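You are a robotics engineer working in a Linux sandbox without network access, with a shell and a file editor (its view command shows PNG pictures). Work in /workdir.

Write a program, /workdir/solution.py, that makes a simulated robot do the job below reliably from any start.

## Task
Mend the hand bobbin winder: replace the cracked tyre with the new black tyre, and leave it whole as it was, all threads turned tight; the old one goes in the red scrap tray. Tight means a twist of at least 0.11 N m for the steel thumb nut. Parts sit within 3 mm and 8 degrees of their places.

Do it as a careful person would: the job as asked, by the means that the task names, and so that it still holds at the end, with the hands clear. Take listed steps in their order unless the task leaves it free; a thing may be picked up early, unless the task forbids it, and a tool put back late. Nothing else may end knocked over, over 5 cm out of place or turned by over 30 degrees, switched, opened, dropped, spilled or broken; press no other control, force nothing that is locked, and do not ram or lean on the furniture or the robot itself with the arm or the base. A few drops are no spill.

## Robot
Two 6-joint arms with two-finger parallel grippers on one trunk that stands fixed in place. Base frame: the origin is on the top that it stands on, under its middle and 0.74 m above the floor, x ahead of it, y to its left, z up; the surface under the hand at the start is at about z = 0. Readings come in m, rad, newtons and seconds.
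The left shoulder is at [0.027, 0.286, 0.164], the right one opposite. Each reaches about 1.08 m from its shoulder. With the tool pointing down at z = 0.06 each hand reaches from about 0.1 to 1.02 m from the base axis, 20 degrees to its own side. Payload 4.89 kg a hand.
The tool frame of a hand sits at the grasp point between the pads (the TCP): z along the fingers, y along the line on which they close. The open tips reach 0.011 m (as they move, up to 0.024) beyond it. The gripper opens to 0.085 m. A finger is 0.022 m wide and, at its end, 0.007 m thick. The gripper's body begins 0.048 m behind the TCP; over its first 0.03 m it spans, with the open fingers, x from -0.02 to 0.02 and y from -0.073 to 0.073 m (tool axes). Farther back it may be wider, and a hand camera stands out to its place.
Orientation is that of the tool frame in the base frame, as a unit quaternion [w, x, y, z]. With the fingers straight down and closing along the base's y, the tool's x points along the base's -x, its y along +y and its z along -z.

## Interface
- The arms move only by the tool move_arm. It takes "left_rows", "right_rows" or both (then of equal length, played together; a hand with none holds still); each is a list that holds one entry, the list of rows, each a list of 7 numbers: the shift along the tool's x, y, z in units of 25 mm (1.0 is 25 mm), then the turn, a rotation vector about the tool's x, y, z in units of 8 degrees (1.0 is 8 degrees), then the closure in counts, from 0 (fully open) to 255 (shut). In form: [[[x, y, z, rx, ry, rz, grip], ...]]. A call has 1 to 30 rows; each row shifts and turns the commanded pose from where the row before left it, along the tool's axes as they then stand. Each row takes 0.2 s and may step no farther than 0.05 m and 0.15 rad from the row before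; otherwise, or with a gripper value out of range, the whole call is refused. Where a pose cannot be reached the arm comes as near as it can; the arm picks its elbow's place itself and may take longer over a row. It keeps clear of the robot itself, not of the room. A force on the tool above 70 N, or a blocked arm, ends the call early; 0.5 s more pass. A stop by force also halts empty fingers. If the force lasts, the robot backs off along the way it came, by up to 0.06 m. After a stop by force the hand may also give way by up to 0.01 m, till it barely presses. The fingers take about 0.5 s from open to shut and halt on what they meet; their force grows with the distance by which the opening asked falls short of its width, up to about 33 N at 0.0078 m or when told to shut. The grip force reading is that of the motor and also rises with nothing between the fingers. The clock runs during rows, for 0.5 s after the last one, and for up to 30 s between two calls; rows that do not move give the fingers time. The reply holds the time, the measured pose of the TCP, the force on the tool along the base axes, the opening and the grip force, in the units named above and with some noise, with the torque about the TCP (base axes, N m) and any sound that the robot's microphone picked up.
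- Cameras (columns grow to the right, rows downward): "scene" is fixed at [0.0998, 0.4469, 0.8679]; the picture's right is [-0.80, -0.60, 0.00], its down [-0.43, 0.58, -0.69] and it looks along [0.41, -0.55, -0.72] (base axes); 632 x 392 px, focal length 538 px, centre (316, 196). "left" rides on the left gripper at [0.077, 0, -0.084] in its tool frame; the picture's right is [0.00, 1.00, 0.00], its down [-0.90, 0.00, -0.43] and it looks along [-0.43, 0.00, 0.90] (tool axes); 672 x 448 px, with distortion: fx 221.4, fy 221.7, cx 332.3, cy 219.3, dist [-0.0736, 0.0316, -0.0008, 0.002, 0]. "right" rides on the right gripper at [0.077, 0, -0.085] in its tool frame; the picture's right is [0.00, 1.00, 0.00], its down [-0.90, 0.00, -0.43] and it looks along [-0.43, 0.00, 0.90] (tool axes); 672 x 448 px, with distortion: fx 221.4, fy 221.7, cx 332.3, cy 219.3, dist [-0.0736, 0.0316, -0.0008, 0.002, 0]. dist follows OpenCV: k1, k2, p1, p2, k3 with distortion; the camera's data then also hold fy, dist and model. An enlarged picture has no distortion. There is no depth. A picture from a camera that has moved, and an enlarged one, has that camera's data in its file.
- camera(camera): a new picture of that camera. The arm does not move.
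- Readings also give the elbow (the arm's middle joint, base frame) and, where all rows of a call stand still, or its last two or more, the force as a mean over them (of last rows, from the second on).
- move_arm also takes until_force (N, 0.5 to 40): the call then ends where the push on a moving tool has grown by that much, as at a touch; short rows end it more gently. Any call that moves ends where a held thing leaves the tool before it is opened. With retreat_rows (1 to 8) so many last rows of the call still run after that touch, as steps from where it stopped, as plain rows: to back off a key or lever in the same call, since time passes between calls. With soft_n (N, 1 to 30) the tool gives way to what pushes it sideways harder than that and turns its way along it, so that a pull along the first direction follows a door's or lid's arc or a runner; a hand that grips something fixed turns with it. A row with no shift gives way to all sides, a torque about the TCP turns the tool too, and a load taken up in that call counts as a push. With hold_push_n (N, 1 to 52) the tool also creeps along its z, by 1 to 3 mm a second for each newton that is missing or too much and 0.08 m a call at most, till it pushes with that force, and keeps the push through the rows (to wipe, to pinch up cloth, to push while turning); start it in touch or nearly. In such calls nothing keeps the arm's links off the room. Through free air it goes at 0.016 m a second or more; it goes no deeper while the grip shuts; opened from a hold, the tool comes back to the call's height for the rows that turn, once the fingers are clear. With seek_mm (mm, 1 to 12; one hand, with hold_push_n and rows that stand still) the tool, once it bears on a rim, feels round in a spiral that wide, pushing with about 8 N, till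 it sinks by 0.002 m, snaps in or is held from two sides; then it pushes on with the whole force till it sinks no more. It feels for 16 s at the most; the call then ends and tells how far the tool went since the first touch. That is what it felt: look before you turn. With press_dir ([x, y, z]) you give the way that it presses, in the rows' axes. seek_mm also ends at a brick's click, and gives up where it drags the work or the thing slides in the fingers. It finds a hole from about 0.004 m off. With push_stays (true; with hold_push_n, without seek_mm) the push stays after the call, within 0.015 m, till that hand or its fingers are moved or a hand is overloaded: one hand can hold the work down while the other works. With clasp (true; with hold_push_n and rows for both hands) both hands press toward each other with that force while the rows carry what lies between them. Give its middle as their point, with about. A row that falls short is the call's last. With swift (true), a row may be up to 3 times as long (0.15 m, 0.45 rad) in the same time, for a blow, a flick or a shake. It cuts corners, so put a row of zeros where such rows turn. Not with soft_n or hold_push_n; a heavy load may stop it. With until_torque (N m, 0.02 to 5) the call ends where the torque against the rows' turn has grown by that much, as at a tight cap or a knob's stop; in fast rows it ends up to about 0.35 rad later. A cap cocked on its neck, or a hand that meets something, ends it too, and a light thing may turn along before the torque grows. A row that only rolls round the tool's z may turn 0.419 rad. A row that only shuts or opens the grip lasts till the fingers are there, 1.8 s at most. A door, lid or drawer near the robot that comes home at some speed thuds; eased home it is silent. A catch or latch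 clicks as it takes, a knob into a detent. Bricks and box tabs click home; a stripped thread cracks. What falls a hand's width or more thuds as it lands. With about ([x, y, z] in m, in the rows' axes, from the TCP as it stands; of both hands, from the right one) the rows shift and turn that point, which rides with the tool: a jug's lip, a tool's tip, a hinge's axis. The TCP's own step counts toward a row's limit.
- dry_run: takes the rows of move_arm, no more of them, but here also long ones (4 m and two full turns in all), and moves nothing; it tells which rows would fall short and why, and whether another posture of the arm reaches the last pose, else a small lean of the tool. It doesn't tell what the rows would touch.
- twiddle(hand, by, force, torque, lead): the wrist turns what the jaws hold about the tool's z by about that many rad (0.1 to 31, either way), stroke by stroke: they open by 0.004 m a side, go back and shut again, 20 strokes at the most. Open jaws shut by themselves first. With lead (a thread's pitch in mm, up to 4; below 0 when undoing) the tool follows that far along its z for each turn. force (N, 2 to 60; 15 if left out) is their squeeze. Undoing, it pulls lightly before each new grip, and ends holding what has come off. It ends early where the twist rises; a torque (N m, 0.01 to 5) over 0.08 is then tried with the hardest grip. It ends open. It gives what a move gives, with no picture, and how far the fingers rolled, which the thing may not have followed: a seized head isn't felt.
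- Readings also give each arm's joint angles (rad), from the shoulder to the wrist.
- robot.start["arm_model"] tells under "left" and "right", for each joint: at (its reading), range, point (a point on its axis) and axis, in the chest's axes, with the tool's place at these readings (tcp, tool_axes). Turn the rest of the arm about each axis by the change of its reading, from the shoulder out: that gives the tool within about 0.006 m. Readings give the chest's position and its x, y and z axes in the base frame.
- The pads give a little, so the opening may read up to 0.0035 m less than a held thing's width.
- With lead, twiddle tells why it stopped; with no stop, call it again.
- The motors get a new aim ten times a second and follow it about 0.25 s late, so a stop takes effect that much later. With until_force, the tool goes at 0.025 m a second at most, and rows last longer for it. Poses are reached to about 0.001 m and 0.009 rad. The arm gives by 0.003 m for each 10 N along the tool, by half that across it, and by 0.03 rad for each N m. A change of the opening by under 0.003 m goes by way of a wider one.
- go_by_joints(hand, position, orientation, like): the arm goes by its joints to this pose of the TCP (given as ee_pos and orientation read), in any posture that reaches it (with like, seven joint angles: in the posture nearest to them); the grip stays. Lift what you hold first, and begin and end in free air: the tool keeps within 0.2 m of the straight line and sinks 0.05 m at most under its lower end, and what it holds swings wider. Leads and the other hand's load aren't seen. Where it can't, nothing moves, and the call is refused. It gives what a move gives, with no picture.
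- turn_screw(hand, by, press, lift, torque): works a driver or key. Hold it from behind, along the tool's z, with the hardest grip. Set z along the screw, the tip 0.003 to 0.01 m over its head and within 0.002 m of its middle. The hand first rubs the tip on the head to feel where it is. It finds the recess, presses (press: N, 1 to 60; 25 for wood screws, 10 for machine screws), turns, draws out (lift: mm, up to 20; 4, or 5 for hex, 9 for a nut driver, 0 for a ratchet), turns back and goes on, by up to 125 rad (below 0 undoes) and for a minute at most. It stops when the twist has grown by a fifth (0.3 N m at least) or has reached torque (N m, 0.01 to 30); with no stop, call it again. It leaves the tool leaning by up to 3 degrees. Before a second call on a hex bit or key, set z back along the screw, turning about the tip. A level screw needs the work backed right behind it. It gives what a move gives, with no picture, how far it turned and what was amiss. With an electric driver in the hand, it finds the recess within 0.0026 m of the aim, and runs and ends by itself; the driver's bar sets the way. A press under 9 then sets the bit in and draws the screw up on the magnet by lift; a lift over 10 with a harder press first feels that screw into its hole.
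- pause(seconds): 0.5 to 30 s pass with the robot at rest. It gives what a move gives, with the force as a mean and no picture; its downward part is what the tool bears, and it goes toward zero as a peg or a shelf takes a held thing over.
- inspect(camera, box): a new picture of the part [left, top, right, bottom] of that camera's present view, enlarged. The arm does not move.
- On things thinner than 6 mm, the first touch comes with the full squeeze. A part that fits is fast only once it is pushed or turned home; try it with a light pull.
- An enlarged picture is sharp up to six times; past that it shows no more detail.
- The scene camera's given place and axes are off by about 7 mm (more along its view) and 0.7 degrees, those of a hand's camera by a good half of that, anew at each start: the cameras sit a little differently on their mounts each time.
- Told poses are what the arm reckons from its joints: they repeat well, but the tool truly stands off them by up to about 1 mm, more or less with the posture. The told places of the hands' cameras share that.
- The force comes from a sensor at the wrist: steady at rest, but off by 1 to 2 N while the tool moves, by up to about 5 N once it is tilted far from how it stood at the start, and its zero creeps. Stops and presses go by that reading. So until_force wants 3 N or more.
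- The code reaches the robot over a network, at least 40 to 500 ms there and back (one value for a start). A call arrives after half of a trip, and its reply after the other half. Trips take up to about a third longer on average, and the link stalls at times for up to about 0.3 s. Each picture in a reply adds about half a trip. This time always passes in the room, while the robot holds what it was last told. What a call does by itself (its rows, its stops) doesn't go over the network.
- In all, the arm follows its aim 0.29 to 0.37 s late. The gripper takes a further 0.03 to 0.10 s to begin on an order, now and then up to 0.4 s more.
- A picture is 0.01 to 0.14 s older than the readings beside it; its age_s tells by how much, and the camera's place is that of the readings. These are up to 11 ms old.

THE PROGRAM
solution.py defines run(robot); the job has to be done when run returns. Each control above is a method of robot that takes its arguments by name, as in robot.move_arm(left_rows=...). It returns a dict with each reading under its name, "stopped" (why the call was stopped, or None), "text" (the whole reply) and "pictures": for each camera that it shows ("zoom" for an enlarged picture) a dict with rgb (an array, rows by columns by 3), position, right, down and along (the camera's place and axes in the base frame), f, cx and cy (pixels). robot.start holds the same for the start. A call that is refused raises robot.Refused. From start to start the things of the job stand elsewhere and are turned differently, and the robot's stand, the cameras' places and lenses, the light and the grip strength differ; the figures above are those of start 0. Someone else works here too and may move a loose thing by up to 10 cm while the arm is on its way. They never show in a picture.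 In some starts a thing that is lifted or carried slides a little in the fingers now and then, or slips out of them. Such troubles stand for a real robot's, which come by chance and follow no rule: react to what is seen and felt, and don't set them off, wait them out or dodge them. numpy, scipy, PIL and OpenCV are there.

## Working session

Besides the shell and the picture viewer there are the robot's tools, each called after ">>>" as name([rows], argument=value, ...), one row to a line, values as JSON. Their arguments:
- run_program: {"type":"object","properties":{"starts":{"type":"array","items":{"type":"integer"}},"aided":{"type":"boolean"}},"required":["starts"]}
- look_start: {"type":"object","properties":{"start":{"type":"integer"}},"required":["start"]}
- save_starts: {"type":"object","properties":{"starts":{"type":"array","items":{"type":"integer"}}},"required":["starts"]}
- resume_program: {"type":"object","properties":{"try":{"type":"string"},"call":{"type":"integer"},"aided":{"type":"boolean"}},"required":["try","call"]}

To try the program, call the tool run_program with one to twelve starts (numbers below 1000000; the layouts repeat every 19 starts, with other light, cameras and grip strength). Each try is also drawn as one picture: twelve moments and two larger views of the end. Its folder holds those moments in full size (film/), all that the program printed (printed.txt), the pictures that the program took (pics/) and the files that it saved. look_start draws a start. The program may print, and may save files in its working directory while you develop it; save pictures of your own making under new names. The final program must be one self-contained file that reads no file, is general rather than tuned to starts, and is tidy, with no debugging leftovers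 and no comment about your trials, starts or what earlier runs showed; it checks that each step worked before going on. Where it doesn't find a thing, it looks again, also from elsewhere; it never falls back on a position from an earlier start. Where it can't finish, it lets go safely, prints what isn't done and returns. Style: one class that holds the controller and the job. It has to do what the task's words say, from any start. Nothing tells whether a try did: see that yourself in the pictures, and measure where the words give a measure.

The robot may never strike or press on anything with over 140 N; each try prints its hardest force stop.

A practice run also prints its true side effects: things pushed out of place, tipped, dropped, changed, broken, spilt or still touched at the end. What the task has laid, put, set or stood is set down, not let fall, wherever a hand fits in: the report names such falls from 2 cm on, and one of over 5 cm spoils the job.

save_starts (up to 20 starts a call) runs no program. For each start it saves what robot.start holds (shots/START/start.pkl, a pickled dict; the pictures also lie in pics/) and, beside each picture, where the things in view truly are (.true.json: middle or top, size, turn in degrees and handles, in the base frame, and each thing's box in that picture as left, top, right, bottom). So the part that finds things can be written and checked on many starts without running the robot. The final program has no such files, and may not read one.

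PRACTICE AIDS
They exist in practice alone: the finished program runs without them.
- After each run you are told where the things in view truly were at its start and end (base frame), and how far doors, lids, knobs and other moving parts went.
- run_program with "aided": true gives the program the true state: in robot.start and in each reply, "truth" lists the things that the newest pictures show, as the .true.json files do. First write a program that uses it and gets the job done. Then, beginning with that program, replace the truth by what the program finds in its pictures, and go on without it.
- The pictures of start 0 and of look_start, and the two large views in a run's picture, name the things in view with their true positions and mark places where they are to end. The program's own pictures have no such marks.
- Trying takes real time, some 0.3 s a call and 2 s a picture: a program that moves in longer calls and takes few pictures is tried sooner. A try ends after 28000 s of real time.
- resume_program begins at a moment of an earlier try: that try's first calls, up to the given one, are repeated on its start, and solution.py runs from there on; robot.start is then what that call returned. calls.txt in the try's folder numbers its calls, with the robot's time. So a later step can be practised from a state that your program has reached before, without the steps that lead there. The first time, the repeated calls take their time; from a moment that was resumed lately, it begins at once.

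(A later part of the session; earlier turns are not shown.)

>>> run_program(starts=[0,1,2,3,9,17,7,10], aided=true)

```text
start 0: the program ran to its end; ended at 939 s after 474 calls; force stops 0; side effects: none; picture: runs/017_start0/film.png
truly, at the start (base frame, m): drive wheel middle [0.373, 0.03, 0.054], turned -90.0 degrees; black tyre middle [0.356, -0.264, 0.014], turned -54.0 degrees; brass flange middle [0.373, -0.036, 0.05], turned -90.0 degrees; teal bobbin middle [0.373, -0.036, 0.059], turned -90.0 degrees; axle cap middle [0.373, 0.03, 0.058], turned -90.0 degrees; steel thumb nut middle [0.373, -0.036, 0.073], turned -90.0 degrees; cracked tyre middle [0.373, -0.037, 0.04], turned -90.0 degrees; scrap top [0.393, 0.24, 0.013], turned -90.0 degrees; hand winder leaflet middle [0.641, 0.0, 0.133], turned -90.0 degrees; red scrap tray middle [0.393, 0.24, 0.02], turned -90.0 degrees; pink baby t-shirt middle [0.427, -0.497, 0.033], its own corners (two of the hem, then the upper outer ends) [[0.461, -0.473, 0.007], [0.477, -0.539, 0.002], [0.463, -0.559, 0.001], [0.359, -0.442, 0.001]], the middle of its top edge [0.447, -0.535, 0.041], 21% lying open; hand winder base middle [0.373, 0.0, 0.043], turned -90.0 degrees; cream project board middle [0.373, 0.0, 0.005], turned -90.0 degrees
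truly, at the end (base frame, m): drive wheel middle [0.373, 0.03, 0.054], turned -90.0 degrees; winder pulley middle [0.37, -0.087, 0.034], turned -69.0 degrees; black tyre middle [0.371, -0.036, 0.032], turned -62.0 degrees; brass flange middle [0.431, -0.161, 0.013], turned -136.0 degrees; teal bobbin middle [0.311, -0.157, 0.015], turned -96.0 degrees; axle cap middle [0.372, 0.029, 0.058], turned -91.0 degrees; steel thumb nut middle [0.372, -0.145, 0.016], turned -88.0 degrees; cracked tyre middle [0.392, 0.241, 0.018], turned -99.0 degrees; scrap top [0.393, 0.24, 0.013], turned -90.0 degrees; hand winder base middle [0.372, -0.001, 0.043], turned -91.0 degrees; cream project board middle [0.373, 0.0, 0.005], turned -90.0 degrees; hand winder leaflet middle [0.641, 0.0, 0.133], turned -90.0 degrees; red scrap tray middle [0.393, 0.24, 0.02], turned -90.0 degrees
Stopped: the flange could not be put on the spindle. Not done: put back the flange, put back the bobbin, put back the nut, tighten the nut, take the hand clear.

start 1: the program ran to its end; ended at 933 s after 355 calls; force stops 0; side effects: none; picture: runs/017_start1/film.png
truly, at the start (base frame, m): drive wheel middle [0.323, 0.08, 0.054], turned -90.0 degrees; black tyre middle [0.238, -0.21, 0.014], turned 125.0 degrees; brass flange middle [0.323, 0.014, 0.05], turned -90.0 degrees; teal bobbin middle [0.323, 0.014, 0.059], turned -90.0 degrees; axle cap middle [0.323, 0.08, 0.058], turned -90.0 degrees; steel thumb nut middle [0.323, 0.014, 0.073], turned -90.0 degrees; cracked tyre middle [0.323, 0.013, 0.04], turned -90.0 degrees; scrap top [0.343, 0.29, 0.013], turned -90.0 degrees; hand winder leaflet middle [0.591, 0.05, 0.133], turned -90.0 degrees; yellow baby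 t-shirt middle [0.376, 0.554, 0.032], its own corners (two of the hem, then the upper outer ends) [[0.429, 0.588, 0.002], [0.393, 0.563, 0.002], [0.301, 0.603, 0.006], [0.422, 0.464, 0.001]], the middle of its top edge [0.3, 0.506, 0.008], 24% lying open; hand winder base middle [0.323, 0.05, 0.043], turned -90.0 degrees; cream project board middle [0.323, 0.05, 0.005], turned -90.0 degrees; red scrap tray middle [0.343, 0.29, 0.02], turned -90.0 degrees; pink baby t-shirt middle [0.377, -0.447, 0.033], its own corners (two of the hem, then the upper outer ends) [[0.411, -0.423, 0.007], [0.427, -0.489, 0.002], [0.413, -0.509, 0.001], [0.309, -0.392, 0.001]], the middle of its top edge [0.397, -0.485, 0.041], 21% lying open
truly, at the end (base frame, m): drive wheel middle [0.322, 0.079, 0.054], turned -90.0 degrees; black tyre middle [0.322, 0.012, 0.04], turned 123.0 degrees; brass flange middle [0.321, 0.012, 0.05], turned -90.0 degrees; teal bobbin middle [0.321, 0.012, 0.059], turned -110.0 degrees; axle cap middle [0.322, 0.079, 0.058], turned -91.0 degrees; steel thumb nut middle [0.321, 0.012, 0.073], turned -107.0 degrees; cracked tyre middle [0.341, 0.29, 0.018], turned 171.0 degrees; scrap top [0.343, 0.29, 0.013], turned -90.0 degrees; hand winder base middle [0.322, 0.049, 0.043], turned -91.0 degrees; cream project board middle [0.323, 0.05, 0.005], turned -90.0 degrees; hand winder leaflet middle [0.591, 0.05, 0.133], turned -90.0 degrees; red scrap tray middle [0.343, 0.29, 0.02], turned -90.0 degrees
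The winder is mended.

start 2: the program ran to its end; ended at 1943 s after 493 calls; force stops 0; side effects: none; picture: runs/017_start2/film.png
truly, at the start (base frame, m): drive wheel middle [0.323, 0.13, 0.054], turned -90.0 degrees; black tyre middle [0.277, -0.038, 0.014], turned -34.0 degrees; brass flange middle [0.323, 0.064, 0.05], turned -90.0 degrees; teal bobbin middle [0.323, 0.064, 0.059], turned -90.0 degrees; axle cap middle [0.323, 0.13, 0.058], turned -90.0 degrees; steel thumb nut middle [0.323, 0.064, 0.073], turned -90.0 degrees; cracked tyre middle [0.323, 0.063, 0.04], turned -90.0 degrees; scrap top [0.343, 0.34, 0.013], turned -90.0 degrees; hand winder leaflet middle [0.591, 0.1, 0.133], turned -90.0 degrees; hand winder base middle [0.323, 0.1, 0.043], turned -90.0 degrees; cream project board middle [0.323, 0.1, 0.005], turned -90.0 degrees; yellow baby t-shirt middle [0.376, 0.604, 0.032], its own corners (two of the hem, then the upper outer ends) [[0.429, 0.638, 0.002], [0.393, 0.613, 0.002], [0.301, 0.653, 0.006], [0.422, 0.514, 0.001]], the middle of its top edge [0.3, 0.556, 0.008], 24% lying open; red scrap tray middle [0.343, 0.34, 0.02], turned -90.0 degrees
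truly, at the end (base frame, m): drive wheel middle [0.321, 0.123, 0.054], turned -92.0 degrees; black tyre middle [0.318, 0.057, 0.04], turned -38.0 degrees; brass flange middle [0.318, 0.057, 0.05], turned -109.0 degrees; teal bobbin middle [0.318, 0.056, 0.059], turned -128.0 degrees; axle cap middle [0.321, 0.123, 0.058], turned -92.0 degrees; steel thumb nut middle [0.318, 0.056, 0.073], turned -53.0 degrees; cracked tyre middle [0.342, 0.34, 0.018], turned -71.0 degrees; scrap top [0.343, 0.34, 0.013], turned -90.0 degrees; hand winder base middle [0.319, 0.093, 0.043], turned -92.0 degrees; cream project board middle [0.323, 0.1, 0.005], turned -90.0 degrees; hand winder leaflet middle [0.591, 0.1, 0.133], turned -90.0 degrees; red scrap tray middle [0.343, 0.34, 0.02], turned -90.0 degrees
The winder is mended.

start 3: the program ran to its end; ended at 1022 s after 441 calls; force stops 0; side effects: none; picture: runs/017_start3/film.png
truly, at the start (base frame, m): drive wheel middle [0.373, -0.07, 0.054], turned -90.0 degrees; black tyre middle [0.27, -0.102, 0.014], turned 64.0 degrees; brass flange middle [0.373, -0.136, 0.05], turned -90.0 degrees; teal bobbin middle [0.373, -0.136, 0.059], turned -90.0 degrees; axle cap middle [0.373, -0.07, 0.058], turned -90.0 degrees; steel thumb nut middle [0.373, -0.136, 0.073], turned -90.0 degrees; cracked tyre middle [0.373, -0.136, 0.04], turned -90.0 degrees; scrap top [0.393, 0.14, 0.013], turned -90.0 degrees; pink baby t-shirt middle [0.427, -0.596, 0.033], its own corners (two of the hem, then the upper outer ends) [[0.462, -0.573, 0.007], [0.478, -0.638, 0.002], [0.463, -0.659, 0.001], [0.359, -0.542, 0.001]], the middle of its top edge [0.447, -0.634, 0.041], 21% lying open; red scrap tray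 middle [0.393, 0.14, 0.02], turned -90.0 degrees; hand winder leaflet middle [0.641, -0.1, 0.133], turned -90.0 degrees; hand winder base middle [0.373, -0.1, 0.043], turned -90.0 degrees; yellow baby t-shirt middle [0.426, 0.405, 0.032], its own corners (two of the hem, then the upper outer ends) [[0.478, 0.438, 0.002], [0.443, 0.413, 0.002], [0.35, 0.453, 0.006], [0.471, 0.314, 0.001]], the middle of its top edge [0.35, 0.356, 0.008], 24% lying open; cream project board middle [0.373, -0.1, 0.005], turned -90.0 degrees
truly, at the end (base frame, m): drive wheel middle [0.372, -0.071, 0.054], turned -90.0 degrees; black tyre middle [0.372, -0.137, 0.04], turned 11.0 degrees; brass flange middle [0.372, -0.137, 0.05], turned 139.0 degrees; teal bobbin middle [0.371, -0.137, 0.059], turned -91.0 degrees; axle cap middle [0.372, -0.071, 0.058], turned -91.0 degrees; steel thumb nut middle [0.372, -0.137, 0.073], turned -48.0 degrees; cracked tyre middle [0.394, 0.139, 0.018], turned -172.0 degrees; scrap top [0.393, 0.14, 0.013], turned -90.0 degrees; hand winder base middle [0.372, -0.101, 0.043], turned -91.0 degrees; cream project board middle [0.373, -0.1, 0.005], turned -90.0 degrees; hand winder leaflet middle [0.641, -0.1, 0.133], turned -90.0 degrees; red scrap tray middle [0.393, 0.14, 0.02], turned -90.0 degrees
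The winder is mended.

start 9: the program ran to its end; ended at 1199 s after 469 calls; force stops 0; side effects: none; picture: runs/017_start9/film.png
truly, at the start (base frame, m): drive wheel middle [0.273, 0.03, 0.054], turned -90.0 degrees; black tyre middle [0.195, -0.272, 0.014], turned 45.0 degrees; brass flange middle [0.273, -0.036, 0.05], turned -90.0 degrees; teal bobbin middle [0.273, -0.036, 0.059], turned -90.0 degrees; axle cap middle [0.273, 0.03, 0.058], turned -90.0 degrees; steel thumb nut middle [0.273, -0.036, 0.073], turned -90.0 degrees; cracked tyre middle [0.273, -0.037, 0.04], turned -90.0 degrees; scrap top [0.293, 0.24, 0.013], turned -90.0 degrees; hand winder leaflet middle [0.541, 0.0, 0.133], turned -90.0 degrees; hand winder base middle [0.273, 0.0, 0.043], turned -90.0 degrees; cream project board middle [0.273, 0.0, 0.005], turned -90.0 degrees; pink baby t-shirt middle [0.327, -0.497, 0.033], its own corners (two of the hem, then the upper outer ends) [[0.361, -0.473, 0.007], [0.377, -0.539, 0.002], [0.363, -0.559, 0.001], [0.259, -0.442, 0.001]], the middle of its top edge [0.347, -0.535, 0.041], 21% lying open; red scrap tray middle [0.293, 0.24, 0.02], turned -90.0 degrees
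truly, at the end (base frame, m): drive wheel middle [0.272, 0.029, 0.054], turned -91.0 degrees; black tyre middle [0.27, -0.039, 0.04], turned 115.0 degrees; brass flange middle [0.271, -0.038, 0.05], turned -104.0 degrees; teal bobbin middle [0.271, -0.038, 0.059], turned -86.0 degrees; axle cap middle [0.272, 0.028, 0.058], turned -91.0 degrees; steel thumb nut middle [0.271, -0.038, 0.073], turned -106.0 degrees; cracked tyre middle [0.293, 0.239, 0.018], turned 10.0 degrees; scrap top [0.293, 0.24, 0.013], turned -90.0 degrees; hand winder base middle [0.271, -0.002, 0.043], turned -91.0 degrees; cream project board middle [0.273, 0.0, 0.005], turned -90.0 degrees; hand winder leaflet middle [0.541, 0.0, 0.133], turned -90.0 degrees; red scrap tray middle [0.293, 0.24, 0.02], turned -90.0 degrees
The winder is mended.

start 17: the program ran to its end; ended at 750 s after 335 calls; force stops 0; side effects: none; picture: runs/017_start17/film.png
truly, at the start (base frame, m): drive wheel middle [0.323, -0.07, 0.054], turned -90.0 degrees; winder pulley middle [0.323, -0.136, 0.038], turned -90.0 degrees; black tyre middle [0.283, -0.371, 0.014], turned -40.0 degrees; brass flange middle [0.323, -0.136, 0.05], turned -90.0 degrees; teal bobbin middle [0.323, -0.136, 0.059], turned -90.0 degrees; axle cap middle [0.323, -0.07, 0.058], turned -90.0 degrees; steel thumb nut middle [0.323, -0.136, 0.073], turned -90.0 degrees; cracked tyre middle [0.323, -0.136, 0.04], turned -90.0 degrees; scrap top [0.343, 0.14, 0.013], turned -90.0 degrees; hand winder leaflet middle [0.591, -0.1, 0.133], turned -90.0 degrees; pink baby t-shirt middle [0.377, -0.596, 0.033], its own corners (two of the hem, then the upper outer ends) [[0.412, -0.573, 0.007], [0.428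, -0.638, 0.002], [0.413, -0.659, 0.001], [0.309, -0.542, 0.001]], the middle of its top edge [0.397, -0.634, 0.041], 21% lying open; red scrap tray middle [0.343, 0.14, 0.02], turned -90.0 degrees; hand winder base middle [0.323, -0.1, 0.043], turned -90.0 degrees; cream project board middle [0.323, -0.1, 0.005], turned -90.0 degrees
truly, at the end (base frame, m): drive wheel middle [0.323, -0.07, 0.054], turned -90.0 degrees; black tyre middle [0.322, -0.136, 0.04], turned -37.0 degrees; brass flange middle [0.322, -0.137, 0.05], turned 70.0 degrees; teal bobbin middle [0.322, -0.137, 0.059], turned 23.0 degrees; axle cap middle [0.323, -0.07, 0.058], turned -90.0 degrees; steel thumb nut middle [0.321, -0.098, 0.05], turned 101.0 degrees; cracked tyre middle [0.341, 0.139, 0.018], turned 72.0 degrees; scrap top [0.343, 0.14, 0.013], turned -90.0 degrees; hand winder base middle [0.322, -0.1, 0.043], turned -90.0 degrees; cream project board middle [0.323, -0.1, 0.005], turned -90.0 degrees; hand winder leaflet middle [0.591, -0.1, 0.133], turned -90.0 degrees; red scrap tray middle [0.343, 0.14, 0.02], turned -90.0 degrees
Stopped: the nut was seen on the spindle but not felt there. Not done: tighten the nut, take the hand clear.

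start 7: the program ran to its end; ended at 1025 s after 424 calls; force stops 0; side effects: none; picture: runs/017_start7/film.png
truly, at the start (base frame, m): drive wheel middle [0.373, -0.07, 0.054], turned -90.0 degrees; black tyre middle [0.472, -0.142, 0.014], turned 23.0 degrees; brass flange middle [0.373, -0.136, 0.05], turned -90.0 degrees; teal bobbin middle [0.373, -0.136, 0.059], turned -90.0 degrees; axle cap middle [0.373, -0.07, 0.058], turned -90.0 degrees; steel thumb nut middle [0.373, -0.136, 0.073], turned -90.0 degrees; cracked tyre middle [0.373, -0.137, 0.04], turned -90.0 degrees; scrap top [0.393, 0.14, 0.013], turned -90.0 degrees; hand winder leaflet middle [0.648, -0.117, 0.133], turned -89.0 degrees; red scrap tray middle [0.393, 0.14, 0.02], turned -90.0 degrees; pink baby t-shirt middle [0.427, -0.597, 0.033], its own corners (two of the hem, then the upper outer ends) [[0.461, -0.573, 0.007], [0.477, -0.639, 0.002], [0.463, -0.659, 0.001], [0.359, -0.542, 0.001]], the middle of its top edge [0.447, -0.635, 0.041], 21% lying open; hand winder base middle [0.373, -0.1, 0.043], turned -90.0 degrees; cream project board middle [0.373, -0.1, 0.005], turned -90.0 degrees
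truly, at the end (base frame, m): drive wheel middle [0.372, -0.071, 0.054], turned -91.0 degrees; black tyre middle [0.371, -0.137, 0.04], turned 74.0 degrees; brass flange middle [0.371, -0.137, 0.05], turned -106.0 degrees; teal bobbin middle [0.371, -0.137, 0.059], turned -134.0 degrees; axle cap middle [0.372, -0.071, 0.058], turned -91.0 degrees; steel thumb nut middle [0.371, -0.138, 0.073], turned -151.0 degrees; cracked tyre middle [0.393, 0.139, 0.018], turned 58.0 degrees; scrap top [0.393, 0.14, 0.013], turned -90.0 degrees; hand winder base middle [0.372, -0.101, 0.043], turned -91.0 degrees; cream project board middle [0.373, -0.1, 0.005], turned -90.0 degrees; hand winder leaflet middle [0.648, -0.117, 0.133], turned -89.0 degrees; red scrap tray middle [0.393, 0.14, 0.02], turned -90.0 degrees
The winder is mended.

start 10: the program ran to its end; ended at 1181 s after 471 calls; force stops 0; side effects: none; picture: runs/017_start10/film.png
truly, at the start (base frame, m): drive wheel middle [0.273, 0.03, 0.054], turned -90.0 degrees; black tyre middle [0.362, -0.041, 0.014], turned 101.0 degrees; brass flange middle [0.273, -0.036, 0.05], turned -90.0 degrees; teal bobbin middle [0.273, -0.036, 0.059], turned -90.0 degrees; axle cap middle [0.273, 0.03, 0.058], turned -90.0 degrees; steel thumb nut middle [0.273, -0.036, 0.073], turned -90.0 degrees; cracked tyre middle [0.273, -0.037, 0.04], turned -90.0 degrees; scrap top [0.293, 0.24, 0.013], turned -90.0 degrees; hand winder leaflet middle [0.541, 0.0, 0.133], turned -90.0 degrees; red scrap tray middle [0.293, 0.24, 0.02], turned -90.0 degrees; yellow baby t-shirt middle [0.326, 0.504, 0.032], its own corners (two of the hem, then the upper outer ends) [[0.379, 0.538, 0.002], [0.343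, 0.513, 0.002], [0.251, 0.553, 0.006], [0.372, 0.414, 0.001]], the middle of its top edge [0.25, 0.456, 0.008], 24% lying open; hand winder base middle [0.273, 0.0, 0.043], turned -90.0 degrees; cream project board middle [0.273, 0.0, 0.005], turned -90.0 degrees
truly, at the end (base frame, m): drive wheel middle [0.272, 0.029, 0.054], turned -91.0 degrees; black tyre middle [0.271, -0.037, 0.04], turned -141.0 degrees; brass flange middle [0.271, -0.037, 0.05], turned 119.0 degrees; teal bobbin middle [0.271, -0.037, 0.059], turned -90.0 degrees; axle cap middle [0.272, 0.029, 0.058], turned -91.0 degrees; steel thumb nut middle [0.271, -0.038, 0.073], turned -90.0 degrees; cracked tyre middle [0.311, 0.204, 0.018], turned -25.0 degrees; scrap top [0.311, 0.203, 0.013], turned -40.0 degrees; hand winder base middle [0.272, -0.001, 0.043], turned -91.0 degrees; cream project board middle [0.273, 0.0, 0.005], turned -90.0 degrees; hand winder leaflet middle [0.554, 0.0, 0.133], turned -90.0 degrees; red scrap tray middle [0.311, 0.203, 0.02], turned -40.0 degrees
The winder is mended.
```

```bash
cd /workdir && grep -n "INJECT\|heard\|left the tool" runs/017_start0/log.txt | cut -c1-220; grep -n -v "^  #\| colour \|bearing" runs/017_start0/log.txt | sed -n '30,200p' | cut -c1-190
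```

```text
109:INJECT flange row 5/6
158:INJECT cracked tyre row 0/13
353:INJECT cracked tyre row 8/16
455:INJECT new tyre row 9/10
516:INJECT flange row 5/6
158:INJECT cracked tyre row 0/13
164:390s spindle [cracked tyre] [0.371, -0.0347, 0.0802] 0.195 0.000
165:390s spindle [] [0.3715, -0.0362, 0.0802] 0.261 0.000
171:395s sightings cracked tyre [[0.760 [0.352, -0.264, 0.02]] [0.330 [0.425, -0.155, 0.02]] [0.330 [0.425, -0.155, 0.02]] [0.320 [0.428, -0.154, 0.02]]]
174:399s change [0.502, 0.116, 0.0177] 0.116
180:405s part cracked tyre [0.4875, 0.1368, 0.0197] 0.101
197:416s lie cracked tyre [0.4868, 0.1068, 0.0176] [-0.05, -1.0, 0.04] 0.204 0.157 3
198:416s change [0.356, -0.134, 0.0177] 0.097
204:424s part cracked tyre [0.3772, -0.1483, 0.0197] 0.132
221:439s lie cracked tyre [0.3746, -0.1033, 0.0411] [0.05, 0.95, 0.31] 0.211 0.065 2
222:439s change [0.41, -0.16, 0.0177] 0.091
228:451s part cracked tyre [0.4259, -0.1597, 0.0197] 0.201
245:462s lie cracked tyre [0.4298, -0.1604, 0.0189] [0.3753, 0.2894, 0.8806] 0.202 0.140 0
246:462s change [0.524, 0.166, 0.0177] 0.079
252:472s part cracked tyre [0.5502, 0.1365, 0.0107] 0.100
269:483s lie cracked tyre [0.5015, 0.1565, 0.021] [-0.03, -0.99, 0.12] 0.236 0.093 3
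270:483s change [0.418, 0.084, 0.0367] 0.078
276:494s part cracked tyre [0.418, 0.084, 0.0367] 0.000
293:506s lie cracked tyre [0.3967, 0.0904, 0.0365] [0.01, 1.0, 0.03] 0.216 0.128 1
299:516s part cracked tyre [0.3716, -0.0324, 0.0387] 0.251
316:529s lie cracked tyre [0.3708, -0.0367, 0.0461] [-0.25, -0.05, 0.97] 0.393 0.363 3
324:545s round cracked tyre [0.6, 0.18, 3.94] 0.032 -0.010
333:558s set down cracked tyre [0.43, 0.26, 5.34]
337:561s part cracked tyre [0.3913, -0.2069, 0.0197] 0.596
345:565s part cracked tyre [0.3917, -0.2066, 0.0197] 0.595
350:573s round cracked tyre [0.6436, -0.1181, 0.0849] 0.032 0.001
353:INJECT cracked tyre row 8/16
359:590s spindle [cracked tyre] [0.3715, -0.0428, 0.0802] 0.026 0.000
360:590s spindle [] [0.3715, -0.0429, 0.0802] 0.174 0.000
363:591s spindle [cracked tyre] [0.3719, -0.0416, 0.0802] 0.006 0.000
364:591s spindle [] [0.3717, -0.0363, 0.0802] 0.202 0.000
370:600s spindle [cracked tyre] [0.3718, -0.0426, 0.0802] 0.025 0.000
371:600s spindle [] [0.3716, -0.0427, 0.0802] 0.171 0.000
374:602s spindle [cracked tyre] [0.3718, -0.0415, 0.0802] 0.013 0.000
375:602s spindle [] [0.3716, -0.0362, 0.0802] 0.213 0.000
381:607s sightings cracked tyre [[0.790 [0.352, -0.264, 0.02]] [0.360 [0.447, 0.007, 0.02]] [0.340 [0.424, -0.155, 0.02]] [0.330 [0.425, -0.155, 0.02]]]
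384:612s change [0.368, -0.088, 0.0367] 0.182
390:617s part cracked tyre [0.3703, -0.0831, 0.0387] 0.202
407:630s lie cracked tyre [0.3695, -0.0879, 0.0221] [-0.1989, -0.6782, 0.7074] 0.209 0.153 0
408:630s change [0.446, 0.004, 0.0177] 0.174
414:641s part cracked tyre [0.4487, 0.0078, 0.0197] 0.530
420:643s part cracked tyre [0.4486, 0.0077, 0.0197] 0.528
425:651s round cracked tyre [0.0255, -0.3119, 0.879] 0.032 0.002
435:666s set down cracked tyre [-0.2244, 0.1775, 0.7717]
439:669s part cracked tyre [0.392, 0.2415, 0.0237] 0.565
447:677s part new tyre [0.3557, -0.2638, 0.0197] 0.758
452:684s round new tyre [0.0362, 0.0352, -0.7457] 0.032 0.004
455:INJECT new tyre row 9/10
460:697s spindle [new tyre] [0.3714, -0.0403, 0.0802] 0.201 0.000
461:697s spindle [] [0.3716, -0.0419, 0.0802] 0.202 0.000
464:699s spindle [new tyre] [0.3717, -0.0394, 0.0802] 0.237 0.000
470:702s part flange [0.4309, -0.1572, 0.0177] 0.681
475:710s round flange [0.3338, 0.2045, -0.23] 0.026 -0.003
480:718s in hand flange [0.23, 0.0, 16.8] [-0.214, 0.7118, -0.0066] 0.000 [0.5155, 0.3741, 0.3986, 0.3059, 0.3116, 0.2311, 0.2237]
481:718s spindle [new tyre] [0.3715, -0.0394, 0.0802] 0.174 0.000
488:724s set down flange [0.2037, -0.0143, -0.1309]
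492:727s part flange [0.4313, -0.1593, 0.0177] 0.642
497:731s spindle [new tyre flange] [0.3717, -0.0486, 0.0802] 0.136 0.000
498:731s spindle [new tyre] [0.3714, -0.0404, 0.0802] 0.215 0.000
501:732s spindle [new tyre flange] [0.3706, -0.0471, 0.0802] 0.148 0.000
502:732s spindle [new tyre] [0.3715, -0.04, 0.0802] 0.228 0.000
508:737s part flange [0.4314, -0.1595, 0.0177] 0.679
513:744s round flange [0.6641, -0.2744, -0.3309] 0.026 -0.003
516:INJECT flange row 5/6
521:756s spindle [new tyre flange] [0.3714, -0.0482, 0.0802] 0.137 0.000
522:756s spindle [new tyre] [0.3714, -0.0405, 0.0802] 0.199 0.000
525:758s spindle [new tyre flange] [0.3704, -0.0468, 0.0802] 0.147 0.000
526:758s spindle [new tyre] [0.3712, -0.0397, 0.0802] 0.236 0.000
529:760s spindle [new tyre flange] [0.3717, -0.0491, 0.0802] 0.140 0.000
530:760s spindle [new tyre] [0.3715, -0.0406, 0.0802] 0.209 0.000
533:762s spindle [new tyre flange] [0.3714, -0.0472, 0.0802] 0.167 0.000
534:762s spindle [new tyre] [0.3713, -0.0398, 0.0802] 0.238 0.000
540:767s sightings flange [[0.760 [0.405, -0.031, 0.037]] [0.570 [0.368, -0.086, 0.037]] [0.560 [0.368, -0.086, 0.037]] [0.540 [0.372, 0.03, 0.051]]]
546:777s part flange [0.4071, -0.0313, 0.0367] 0.639
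551:784s round flange [1.01, 0.21, 0.26] 0.026 -0.551
560:794s set down flange [-0.0, -0.29, 2.66]
564:797s part flange [0.4312, -0.1577, 0.0177] 0.524
569:801s spindle [new tyre flange] [0.3718, -0.0489, 0.0802] 0.131 0.000
570:801s spindle [new tyre] [0.3715, -0.0406, 0.0802] 0.199 0.000
573:803s spindle [new tyre flange] [0.3713, -0.0474, 0.0802] 0.158 0.000
574:803s spindle [new tyre] [0.3715, -0.0396, 0.0802] 0.223 0.000
580:807s part flange [0.4315, -0.1578, 0.0177] 0.681
585:815s round flange [0.2763, 0.0564, -0.4079] 0.026 -0.010
590:822s in hand flange [0.08, 0.0, 16.7] [-0.034, 0.5304, -0.0015] 0.000 [0.5331, 0.3832, 0.4166, 0.3011, 0.3254, 0.2492, 0.2395]
591:822s spindle [new tyre] [0.3717, -0.0393, 0.0802] 0.183 0.000
598:829s set down flange [0.5002, -0.0729, -0.1618]
602:832s part flange [0.4313, -0.1595, 0.0177] 0.627
607:835s spindle [new tyre flange] [0.3718, -0.0487, 0.0802] 0.127 0.000
608:835s spindle [new tyre] [0.3715, -0.0407, 0.0802] 0.205 0.000
611:837s spindle [new tyre flange] [0.3703, -0.0474, 0.0802] 0.146 0.000
612:837s spindle [new tyre] [0.3714, -0.0399, 0.0802] 0.231 0.000
618:841s part flange [0.4313, -0.1599, 0.0177] 0.681
623:849s round flange [0.5354, -0.0288, 0.0388] 0.026 -0.006
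628:856s in hand flange [-0.03, 0.0, 17.1] [-0.4068, 0.5623, 0.0043] 0.000 [0.5379, 0.377, 0.4181, 0.3137, 0.3232, 0.2387, 0.2235]
629:856s spindle [new tyre] [0.3718, -0.0395, 0.0802] 0.167 0.000
636:863s set down flange [0.1827, 0.04, -0.0004]
640:866s part flange [0.4309, -0.1598, 0.0177] 0.635
645:869s spindle [new tyre flange] [0.3719, -0.0492, 0.0802] 0.128 0.000
646:869s spindle [new tyre] [0.3715, -0.0405, 0.0802] 0.214 0.000
649:871s spindle [new tyre flange] [0.3706, -0.047, 0.0802] 0.161 0.000
650:871s spindle [new tyre] [0.3716, -0.0397, 0.0802] 0.233 0.000
656:876s part flange [0.4311, -0.1603, 0.0177] 0.677
661:883s round flange [0.2815, -0.2561, -0.6304] 0.026 0.003
666:891s in hand flange [-0.26, 0.0, 16.4] [-0.447, 0.2651, 0.0038] 0.000 [0.5279, 0.3898, 0.4193, 0.3364, 0.2965, 0.2515, 0.2398]
667:891s spindle [new tyre] [0.3719, -0.0393, 0.0802] 0.177 0.000
674:898s set down flange [-0.74, -0.29, -1.06]
678:900s part flange [0.4304, -0.159, 0.0177] 0.639
683:904s spindle [new tyre flange] [0.3705, -0.0452, 0.0802] 0.138 0.000
684:904s spindle [new tyre] [0.3716, -0.0403, 0.0802] 0.223 0.000
690:908s part flange [0.4303, -0.1596, 0.0177] 0.687
695:916s round flange [0.1828, 0.3015, -0.5016] 0.026 -0.000
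700:924s in hand flange [0.31, 0.0, 16.5] [-0.4477, 0.4125, 0.0] 0.000 [0.5334, 0.3865, 0.4117, 0.3239, 0.3118, 0.2468, 0.222]
701:924s spindle [new tyre] [0.3715, -0.0394, 0.0802] 0.173 0.000
708:930s set down flange [0.0021, -0.4976, -0.7146]
712:933s part flange [0.4311, -0.1607, 0.0177] 0.641
717:937s spindle [new tyre flange] [0.3701, -0.0456, 0.0802] 0.132 0.000
718:937s spindle [new tyre] [0.3714, -0.0407, 0.0802] 0.229 0.000
```

```bash
cd /workdir && grep -n "INJECT" runs/017_start17/log.txt; tail -75 runs/017_start17/log.txt | grep -v " colour \| dry " | sed 's/black tyre.*nut\[/nut[/; s/cracked tyre.*//' | cut -c1-210
```

```text
117:INJECT flange row 3/6
220:INJECT cracked tyre row 5/7
284:INJECT new tyre row 2/4
370:INJECT bobbin row 2/6
400:INJECT bobbin row 3/6
458:INJECT thumb nut row 5/6
  #283 move_arm t=655.8 n=2 p=[0.2442, -0.2319, 0.1165] j7=-1.225 F=[0.9, 0.3, -0.4] Tz=0.02 gap=0.0344
  #284 move_arm t=657.1 n=2 p=[0.2447, -0.2325, 0.1124] j7=-1.229 F=[0.6, 0.3, 0.1] Tz=0.0 gap=0.0344
  #285 move_arm t=661.9 n=20 p=[0.2449, -0.2326, 0.0371] j7=-1.229 F=[0.7, 0.3, 0.8] Tz=0.02 gap=0.0344
662s round bobbin [0.15, -0.73, 1.17] 0.020 0.003
  #286 move_arm t=663.2 n=1 p=[0.2448, -0.2326, 0.0371] j7=-1.229 F=[0.5, 0.7, 0.7] Tz=0.04 gap=0.0204
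  #287 move_arm t=667.2 n=16 p=[0.2449, -0.232, 0.1151] j7=-1.223 F=[1.1, 0.3, -0.4] Tz=0.01 gap=0.0204
INJECT bobbin row 3/6
  #288 move_arm t=671.1 n=12 p=[0.3214, -0.1211, 0.1237] j7=-1.058 F=[0.4, 0.0, 0.4] Tz=0.01 gap=0.0
  #289 move_arm t=672.5 n=1 p=[0.3213, -0.1211, 0.1237] j7=-1.058 F=[0.3, -0.1, 0.6] Tz=0.02 gap=0.0328
  #290 move_arm t=673.8 n=2 p=[0.3211, -0.1371, 0.1158] j7=-1.096 F=[1.0, 0.3, -0.2] Tz=0.02 gap=0.0328
  #291 inspect nut[0.323, -0.245, 0.016]/0 
674s spindle [new tyre flange bobbin] [0.3214, -0.1367, 0.0804] 0.037 0.000
674s spindle [new tyre flange] [0.3214, -0.1366, 0.0804] 0.510 0.000
  #292 move_arm t=675.6 n=2 p=[0.3219, -0.1366, 0.1149] j7=-1.101 F=[0.7, 0.4, 0.4] Tz=0.02 gap=0.0328
  #293 inspect nut[0.323, -0.245, 0.016]/0 
676s spindle [new tyre flange bobbin] [0.3215, -0.1368, 0.0804] 0.029 0.000
676s spindle [new tyre flange] [0.3215, -0.1368, 0.0804] 0.519 0.000
  #294 move_arm t=677.6 n=1 p=[0.3219, -0.1365, 0.1148] j7=-1.101 F=[0.6, 0.3, 0.0] Tz=0.02 gap=0.0853
  #295 move_arm t=681.0 n=13 p=[0.3737, -0.101, 0.3407] j7=0.457 F=[0.6, -0.1, -0.3] Tz=0.01 gap=0.0853
  #296 inspect nut[0.323, -0.245, 0.016]/0 
  #297 inspect nut[0.323, -0.245, 0.016]/0 
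  #298 inspect nut[0.323, -0.245, 0.016]/0 
681s sightings bobbin [[0.620 [0.285, -0.167, 0.04]] [0.450 [0.322, -0.071, 0.054]] [0.440 [0.322, -0.246, 0.021]] [0.440 [0.322, -0.246, 0.021]]]
  #299 move_arm t=686.6 n=1 p=[0.3737, -0.101, 0.3406] j7=0.457 F=[0.5, 0.6, -0.6] Tz=0.02 gap=0.0344
687s bearing bobbin [0.285, -0.167, 0.0404] [0.0, 0.0, 1.0] 1.135 0.000 0.001 0.000
  #301 move_arm t=689.8 n=10 p=[0.2841, -0.1678, 0.115] j7=-0.695 F=[0.7, 0.6, 0.3] Tz=0.04 gap=0.0344
  #302 inspect nut[0.323, -0.245, 0.016]/0 
690s part bobbin [0.2846, -0.1681, 0.0404] 0.692
  #303 move_arm t=691.7 n=2 p=[0.285, -0.1671, 0.1162] j7=-0.7 F=[0.7, 0.3, -0.1] Tz=0.0 gap=0.0344
  #304 move_arm t=693.0 n=2 p=[0.2848, -0.1686, 0.1132] j7=-0.696 F=[0.5, 0.4, 0.1] Tz=0.03 gap=0.0344
  #305 move_arm t=696.8 n=15 p=[0.2843, -0.169, 0.0544] j7=-0.698 F=[0.6, 0.2, -0.1] Tz=0.03 gap=0.0344
697s round bobbin [-0.3367, -0.8802, -0.5052] 0.020 0.000
  #306 move_arm t=698.1 n=1 p=[0.2844, -0.1692, 0.0544] j7=-0.705 F=[0.9, 0.4, -0.2] Tz=0.02 gap=0.0188
  #307 move_arm t=701.5 n=13 p=[0.2841, -0.169, 0.1157] j7=-0.696 F=[0.9, 0.9, -0.5] Tz=0.01 gap=0.0188
  #308 move_arm t=703.4 n=5 p=[0.3214, -0.1208, 0.1232] j7=-1.063 F=[-0.4, 0.9, -0.8] Tz=0.02 gap=0.0188
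  #309 inspect nut[0.323, -0.245, 0.016]/0 
703s in hand bobbin [-0.96, 0.0, 14.0] [0.19, 0.94, -0.0] 0.000 [0.5283, 0.4542, 0.3777, 0.3869, 0.2377, 0.3041, 0.1717]
703s spindle [new tyre flange] [0.3214, -0.1367, 0.0804] 0.494 0.000
  #310 move_arm t=705.2 n=2 p=[0.322, -0.1376, 0.1093] j7=-1.103 F=[0.7, 0.7, -0.2] Tz=0.01 gap=0.0188
  #311 move_arm t=706.4 n=2 p=[0.3227, -0.1387, 0.1052] j7=-1.107 F=[0.8, 0.7, -0.1] Tz=0.0 gap=0.0188
  #312 move_arm t=710.5 n=16 p=[0.3228, -0.1385, 0.0815] j7=-1.103 F=[-1.2, -2.6, 1.1] Tz=0.03 gap=0.0188
710s pushed bobbin [0.49, -1.01, 1.61]
  #313 move_arm t=711.9 n=4 p=[0.3226, -0.1386, 0.081] j7=-1.105 F=[0.6, 0.0, 0.6] Tz=0.01 gap=0.0188 STOP stopped in row 3 (right hand): touch
712s threaded bobbin [0.29, -1.11, 1.11]
  #314 move_arm t=713.1 n=1 p=[0.3225, -0.1387, 0.0807] j7=-1.105 F=[0.7, 0.4, 0.2] Tz=0.0 gap=0.0332
  #315 move_arm t=714.5 n=3 p=[0.3227, -0.1384, 0.116] j7=-1.105 F=[0.7, 0.8, -0.4] Tz=0.02 gap=0.0332
  #316 move_arm t=715.8 n=2 p=[0.3213, -0.1368, 0.1146] j7=-1.1 F=[0.9, 0.0, 0.4] Tz=0.02 gap=0.0332
  #317 inspect nut[0.323, -0.245, 0.016]/0 
716s spindle [new tyre flange bobbin] [0.3215, -0.1364, 0.0804] 0.500 0.000
  #318 move_arm t=717.3 n=1 p=[0.3213, -0.1368, 0.1147] j7=-1.1 F=[1.0, 0.4, 0.2] Tz=0.02 gap=0.0379
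717s bearing thumb nut [0.3219, -0.2456, 0.0239] [0.0, 0.0, 1.0] 1.544 0.000 0.000 0.000
  #320 move_arm t=719.4 n=5 p=[0.3218, -0.2451, 0.1159] j7=-1.396 F=[0.3, 0.6, 0.2] Tz=-0.01 gap=0.0379
  #321 inspect nut[0.323, -0.245, 0.016]/0 
719s part thumb nut [0.322, -0.2456, 0.0239] 0.579
  #322 move_arm t=721.2 n=2 p=[0.3218, -0.2451, 0.117] j7=-1.395 F=[0.5, 0.8, 0.2] Tz=0.01 gap=0.0379
  #323 move_arm t=722.5 n=2 p=[0.322, -0.2461, 0.1118] j7=-1.4 F=[0.2, 0.5, 0.0] Tz=0.03 gap=0.0379
  #324 move_arm t=727.1 n=19 p=[0.3227, -0.2461, 0.0379] j7=-1.4 F=[0.9, -0.1, 0.0] Tz=0.01 gap=0.0379
727s round thumb nut [0.7486, -0.4867, -0.0311] 0.024 0.003
  #325 move_arm t=728.4 n=1 p=[0.3226, -0.2461, 0.038] j7=-1.4 F=[0.0, 0.5, 0.6] Tz=0.01 gap=0.0239
  #326 move_arm t=732.4 n=16 p=[0.3219, -0.2461, 0.1148] j7=-1.4 F=[0.0, -0.2, -1.3] Tz=0.0 gap=0.0239
INJECT thumb nut row 5/6
  #327 move_arm t=736.1 n=12 p=[0.3216, -0.1211, 0.1233] j7=-1.056 F=[0.1, -0.4, -0.2] Tz=-0.01 gap=0.0
  #328 move_arm t=737.3 n=1 p=[0.3215, -0.1211, 0.1232] j7=-1.056 F=[0.2, -0.4, -0.9] Tz=0.0 gap=0.036
  #329 move_arm t=738.6 n=2 p=[0.3219, -0.1368, 0.1151] j7=-1.093 F=[-0.1, 0.5, 0.3] Tz=0.01 gap=0.036
  #330 inspect nut[0.321, -0.098, 0.05]/180 
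739s spindle [new tyre flange bobbin thumb nut] [0.3206, -0.1214, 0.0804] 0.247 5.000
  #331 move_arm t=740.3 n=2 p=[0.3207, -0.1219, 0.116] j7=-1.065 F=[0.6, -0.2, -0.2] Tz=0.0 gap=0.036
  #332 move_arm t=741.6 n=1 p=[0.3208, -0.1219, 0.116] j7=-1.063 F=[0.2, 0.1, -0.4] Tz=0.0 gap=0.0
  #333 move_arm t=746.4 n=20 p=[0.3206, -0.1216, 0.0957] j7=-1.065 F=[0.9, 0.3, 0.3] Tz=0.03 gap=0.0
  #334 move_arm t=747.7 n=2 p=[0.3207, -0.1219, 0.1152] j7=-1.065 F=[0.4, 0.1, -0.7] Tz=0.02 gap=0.0
  #335 move_arm t=749.7 n=6 p=[0.3206, -0.1206, 0.2502] j7=-1.061 F=[0.5, 0.5, -0.3] Tz=-0.01 gap=0.0
```

```bash
cd /workdir && grep -n -v "^  #[0-9]* \(move_arm\|inspect\|dry\|camera\)\| colour \|bearing" runs/017_start2/log.txt | sed -n '45,200p' | cut -c1-200 | grep -v "sightings" | tail -95
```

```text
152:1122s spindle [cracked tyre flange bobbin] [0.3189, 0.0574, 0.0804] 0.455 0.000
164:1137s part thumb nut [0.3256, 0.0125, 0.0429] 0.603
169:1144s round thumb nut [0.4054, 0.3008, 0.0225] 0.024 -0.007
178:1156s set down thumb nut [0.48, -0.45, 1.2]
182:1158s part thumb nut [0.339, -0.0626, 0.0239] 0.536
188:1164s spindle [cracked tyre flange bobbin] [0.3188, 0.0574, 0.0804] 0.450 0.000
192:1170s round bobbin [0.5345, 0.3085, 0.1997] 0.020 -0.000
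201:1180s set down bobbin [0.8369, -0.1291, 0.368]
205:1183s part bobbin [0.2893, -0.1033, 0.0214] 0.713
211:1189s spindle [cracked tyre flange] [0.3186, 0.0574, 0.0804] 0.447 0.000
215:1195s round flange [-0.4156, 0.0664, 0.3843] 0.026 -0.001
221:INJECT flange row 3/6
226:1207s spindle [cracked tyre flange] [0.3188, 0.0477, 0.0804] 0.158 0.000
227:1207s spindle [cracked tyre] [0.3188, 0.0575, 0.0804] 0.359 0.000
239:1223s part flange [0.3813, -0.0105, 0.0179] 0.738
244:1232s round flange [0.8569, -0.0492, -0.7098] 0.026 0.001
250:INJECT flange row 1/6
255:1245s spindle [cracked tyre flange] [0.3189, 0.0481, 0.0804] 0.152 0.000
256:1245s spindle [cracked tyre] [0.319, 0.0577, 0.0804] 0.356 0.000
268:1261s part flange [0.3848, -0.0139, 0.0179] 0.736
273:1270s round flange [0.1762, -0.4413, -0.4464] 0.026 -0.004
282:1282s set down flange [-0.1831, -0.048, -0.0481]
286:1285s part flange [0.4085, -0.0421, 0.0179] 0.696
292:1290s spindle [cracked tyre] [0.3187, 0.0575, 0.0804] 0.352 0.000
296:1297s round cracked tyre [0.7847, 0.7401, -0.6155] 0.032 0.001
299:INJECT cracked tyre row 5/13
305:1312s spindle [cracked tyre] [0.3185, 0.0578, 0.0804] 0.111 0.000
306:1312s spindle [] [0.3185, 0.0573, 0.0804] 0.340 0.000
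315:1323s change [0.358, 0.204, 0.0179] 0.171
321:1330s part cracked tyre [0.3482, 0.1747, 0.0389] 0.278
338:1344s lie cracked tyre [0.3226, 0.1808, 0.0338] [0.04, 0.97, 0.24] 0.200 0.089 0
339:1344s change [0.376, 0.026, 0.0369] 0.162
345:1356s part cracked tyre [0.3613, 0.0031, 0.0389] 0.143
362:1370s lie cracked tyre [0.3428, -0.004, 0.043] [0.0, -0.98, 0.21] 0.248 0.100 2
363:1370s change [0.376, 0.052, 0.0369] 0.152
369:1381s part cracked tyre [0.376, 0.052, 0.0369] 0.000
386:1396s lie cracked tyre [0.3508, 0.0838, 0.0386] [-0.5627, 0.7021, 0.4364] 0.231 0.078 0
387:1396s change [0.296, 0.162, 0.0509] 0.143
393:1405s part cracked tyre [0.3213, 0.1572, 0.0529] 0.196
410:1421s lie cracked tyre [0.2803, 0.1445, 0.0468] [-0.8057, 0.4714, 0.3587] 0.187 0.094 0
411:1421s change [0.298, 0.08, 0.0509] 0.138
417:1431s part cracked tyre [0.3183, 0.0615, 0.0389] 0.266
434:1446s lie cracked tyre [0.2964, 0.0763, 0.034] [0.6428, 0.7357, 0.2133] 0.243 0.095 0
440:1456s part cracked tyre [0.3224, 0.0546, 0.0389] 0.165
457:1470s lie cracked tyre [0.2968, 0.0776, 0.0375] [0.4934, 0.8304, 0.2589] 0.234 0.136 1
474:1496s part cracked tyre [0.3552, 0.1769, 0.0389] 0.230
491:1510s lie cracked tyre [0.3489, 0.1707, 0.0586] [-0.33, -0.08, 0.94] 0.437 0.374 3
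499:1526s round cracked tyre [0.8113, -0.4757, -0.4569] 0.032 0.081
508:1540s set down cracked tyre [0.3456, -0.3056, 0.786]
512:1543s part cracked tyre [0.3586, -0.1219, 0.0199] 0.459
520:1548s part cracked tyre [0.3589, -0.1219, 0.0199] 0.524
525:1556s round cracked tyre [0.4344, -0.8739, -0.1018] 0.032 0.000
528:INJECT cracked tyre row 13/17
534:1574s spindle [cracked tyre] [0.3185, 0.0572, 0.0804] 0.073 0.000
535:1574s spindle [] [0.3185, 0.0572, 0.0804] 0.355 0.000
547:1588s part cracked tyre [0.3913, 0.2547, 0.0199] 0.500
552:1596s round cracked tyre [-0.56, 0.39, 1.5] 0.032 -0.000
562:1615s set down cracked tyre [-0.21, 0.21, 1.59]
566:1618s part cracked tyre [0.3421, 0.3403, 0.0239] 0.467
574:1626s part new tyre [0.2767, -0.0376, 0.0199] 0.771
579:1634s round new tyre [0.5964, 0.4504, -0.2602] 0.032 -0.006
584:1642s in hand new tyre [0.43, 0.0, 14.79] [0.0383, 0.1504, -0.0002] 0.000 [0.504, 0.5011, 0.4385, 0.38, 0.3043, 0.3095, 0.2473]
585:1642s spindle [] [0.3189, 0.0574, 0.0804] 0.458 0.000
589:1651s pushed new tyre [-0.05, 0.67, 9.0]
592:1657s pushed new tyre [0.55, 0.17, 1.6]
594:1658s threaded new tyre [-0.0547, -0.2277, 0.4038]
599:1662s spindle [new tyre] [0.319, 0.0577, 0.0804] 0.361 0.000
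605:1667s part flange [0.4086, -0.0417, 0.0179] 0.709
610:1675s round flange [0.1531, -0.8557, -0.631] 0.026 -0.003
615:1682s in hand flange [-0.85, 0.0, 16.4] [0.7466, 0.3085, 0.0032] 0.000 [0.5914, 0.4697, 0.4188, 0.3593, 0.335, 0.2425, 0.2643]
616:1682s spindle [new tyre] [0.3188, 0.0576, 0.0804] 0.447 0.000
620:1691s pushed flange [0.019, -0.6749, 0.2968]
622:1692s threaded flange [0.019, -0.6749, 0.1968]
627:1696s spindle [new tyre flange] [0.3186, 0.0574, 0.0804] 0.456 0.000
633:1701s part bobbin [0.2893, -0.1033, 0.0214] 0.691
638:1709s round bobbin [0.7106, -0.2283, 0.4541] 0.020 -0.004
643:1717s in hand bobbin [-0.31, 0.0, 15.0] [-0.4522, 0.2562, 0.0007] 0.000 [0.5949, 0.4977, 0.4014, 0.4189, 0.2912, 0.2865, 0.2166]
644:1717s spindle [new tyre flange] [0.3187, 0.0574, 0.0804] 0.469 0.000
648:1724s pushed bobbin [0.18, 0.02, 1.9]
650:1726s threaded bobbin [-0.0206, -0.0799, -0.8993]
655:1730s spindle [new tyre flange bobbin] [0.319, 0.0571, 0.0804] 0.423 0.000
661:1735s part thumb nut [0.3391, -0.0623, 0.0239] 0.543
666:1742s round thumb nut [0.1975, 0.3106, 0.3678] 0.024 0.003
671:1750s in hand thumb nut [0.37, 0.0, 14.4] [0.4423, 0.4969, -0.0001] 0.000 [0.4568, 0.4318, 0.339, 0.3614, 0.2935, 0.309, 0.2423]
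672:1750s spindle [new tyre flange bobbin] [0.3187, 0.0571, 0.0804] 0.438 0.000
676:1755s pushed thumb nut [-0.02, 0.19, 1.7]
678:1756s threaded thumb nut [-0.4187, -0.1056, 0.7017]
683:1760s spindle [new tyre flange bobbin thumb nut] [0.3183, 0.0571, 0.0804] 0.448 5.000
690:1768s gauge [0.3186, 0.0573, 0.0851] 0.423 4.700
694:1773s round thumb nut [0.2032, -0.4015, 0.1229] 0.024 -0.007
695:  #480 twiddle t=1835.5 n= p=[0.3185, 0.0567, 0.0966] j7=2.557 F=[-1.1, 0.3, 0.2] Tz=-0.02 gap=0.0365 rolled 19.024
696:  #481 twiddle t=1895.4 n= p=[0.3184, 0.0569, 0.0948] j7=2.559 F=[-1.5, 0.3, 0.4] Tz=-0.01 gap=0.0352 rolled 15.708
697:  #482 twiddle t=1927.5 n= p=[0.318, 0.0572, 0.0947] j7=-0.569 F=[-0.4, 0.2, 0.1] Tz=-0.03 gap=0.0355 STOP the twist at the wrist rose to the torque asked for rolled 3.159
702:1931s spindle [new tyre flange bobbin thumb nut] [0.3178, 0.0539, 0.0804] 0.399 5.000
709:1940s gauge [0.3177, 0.0573, 0.0802] 0.339 -0.200
```

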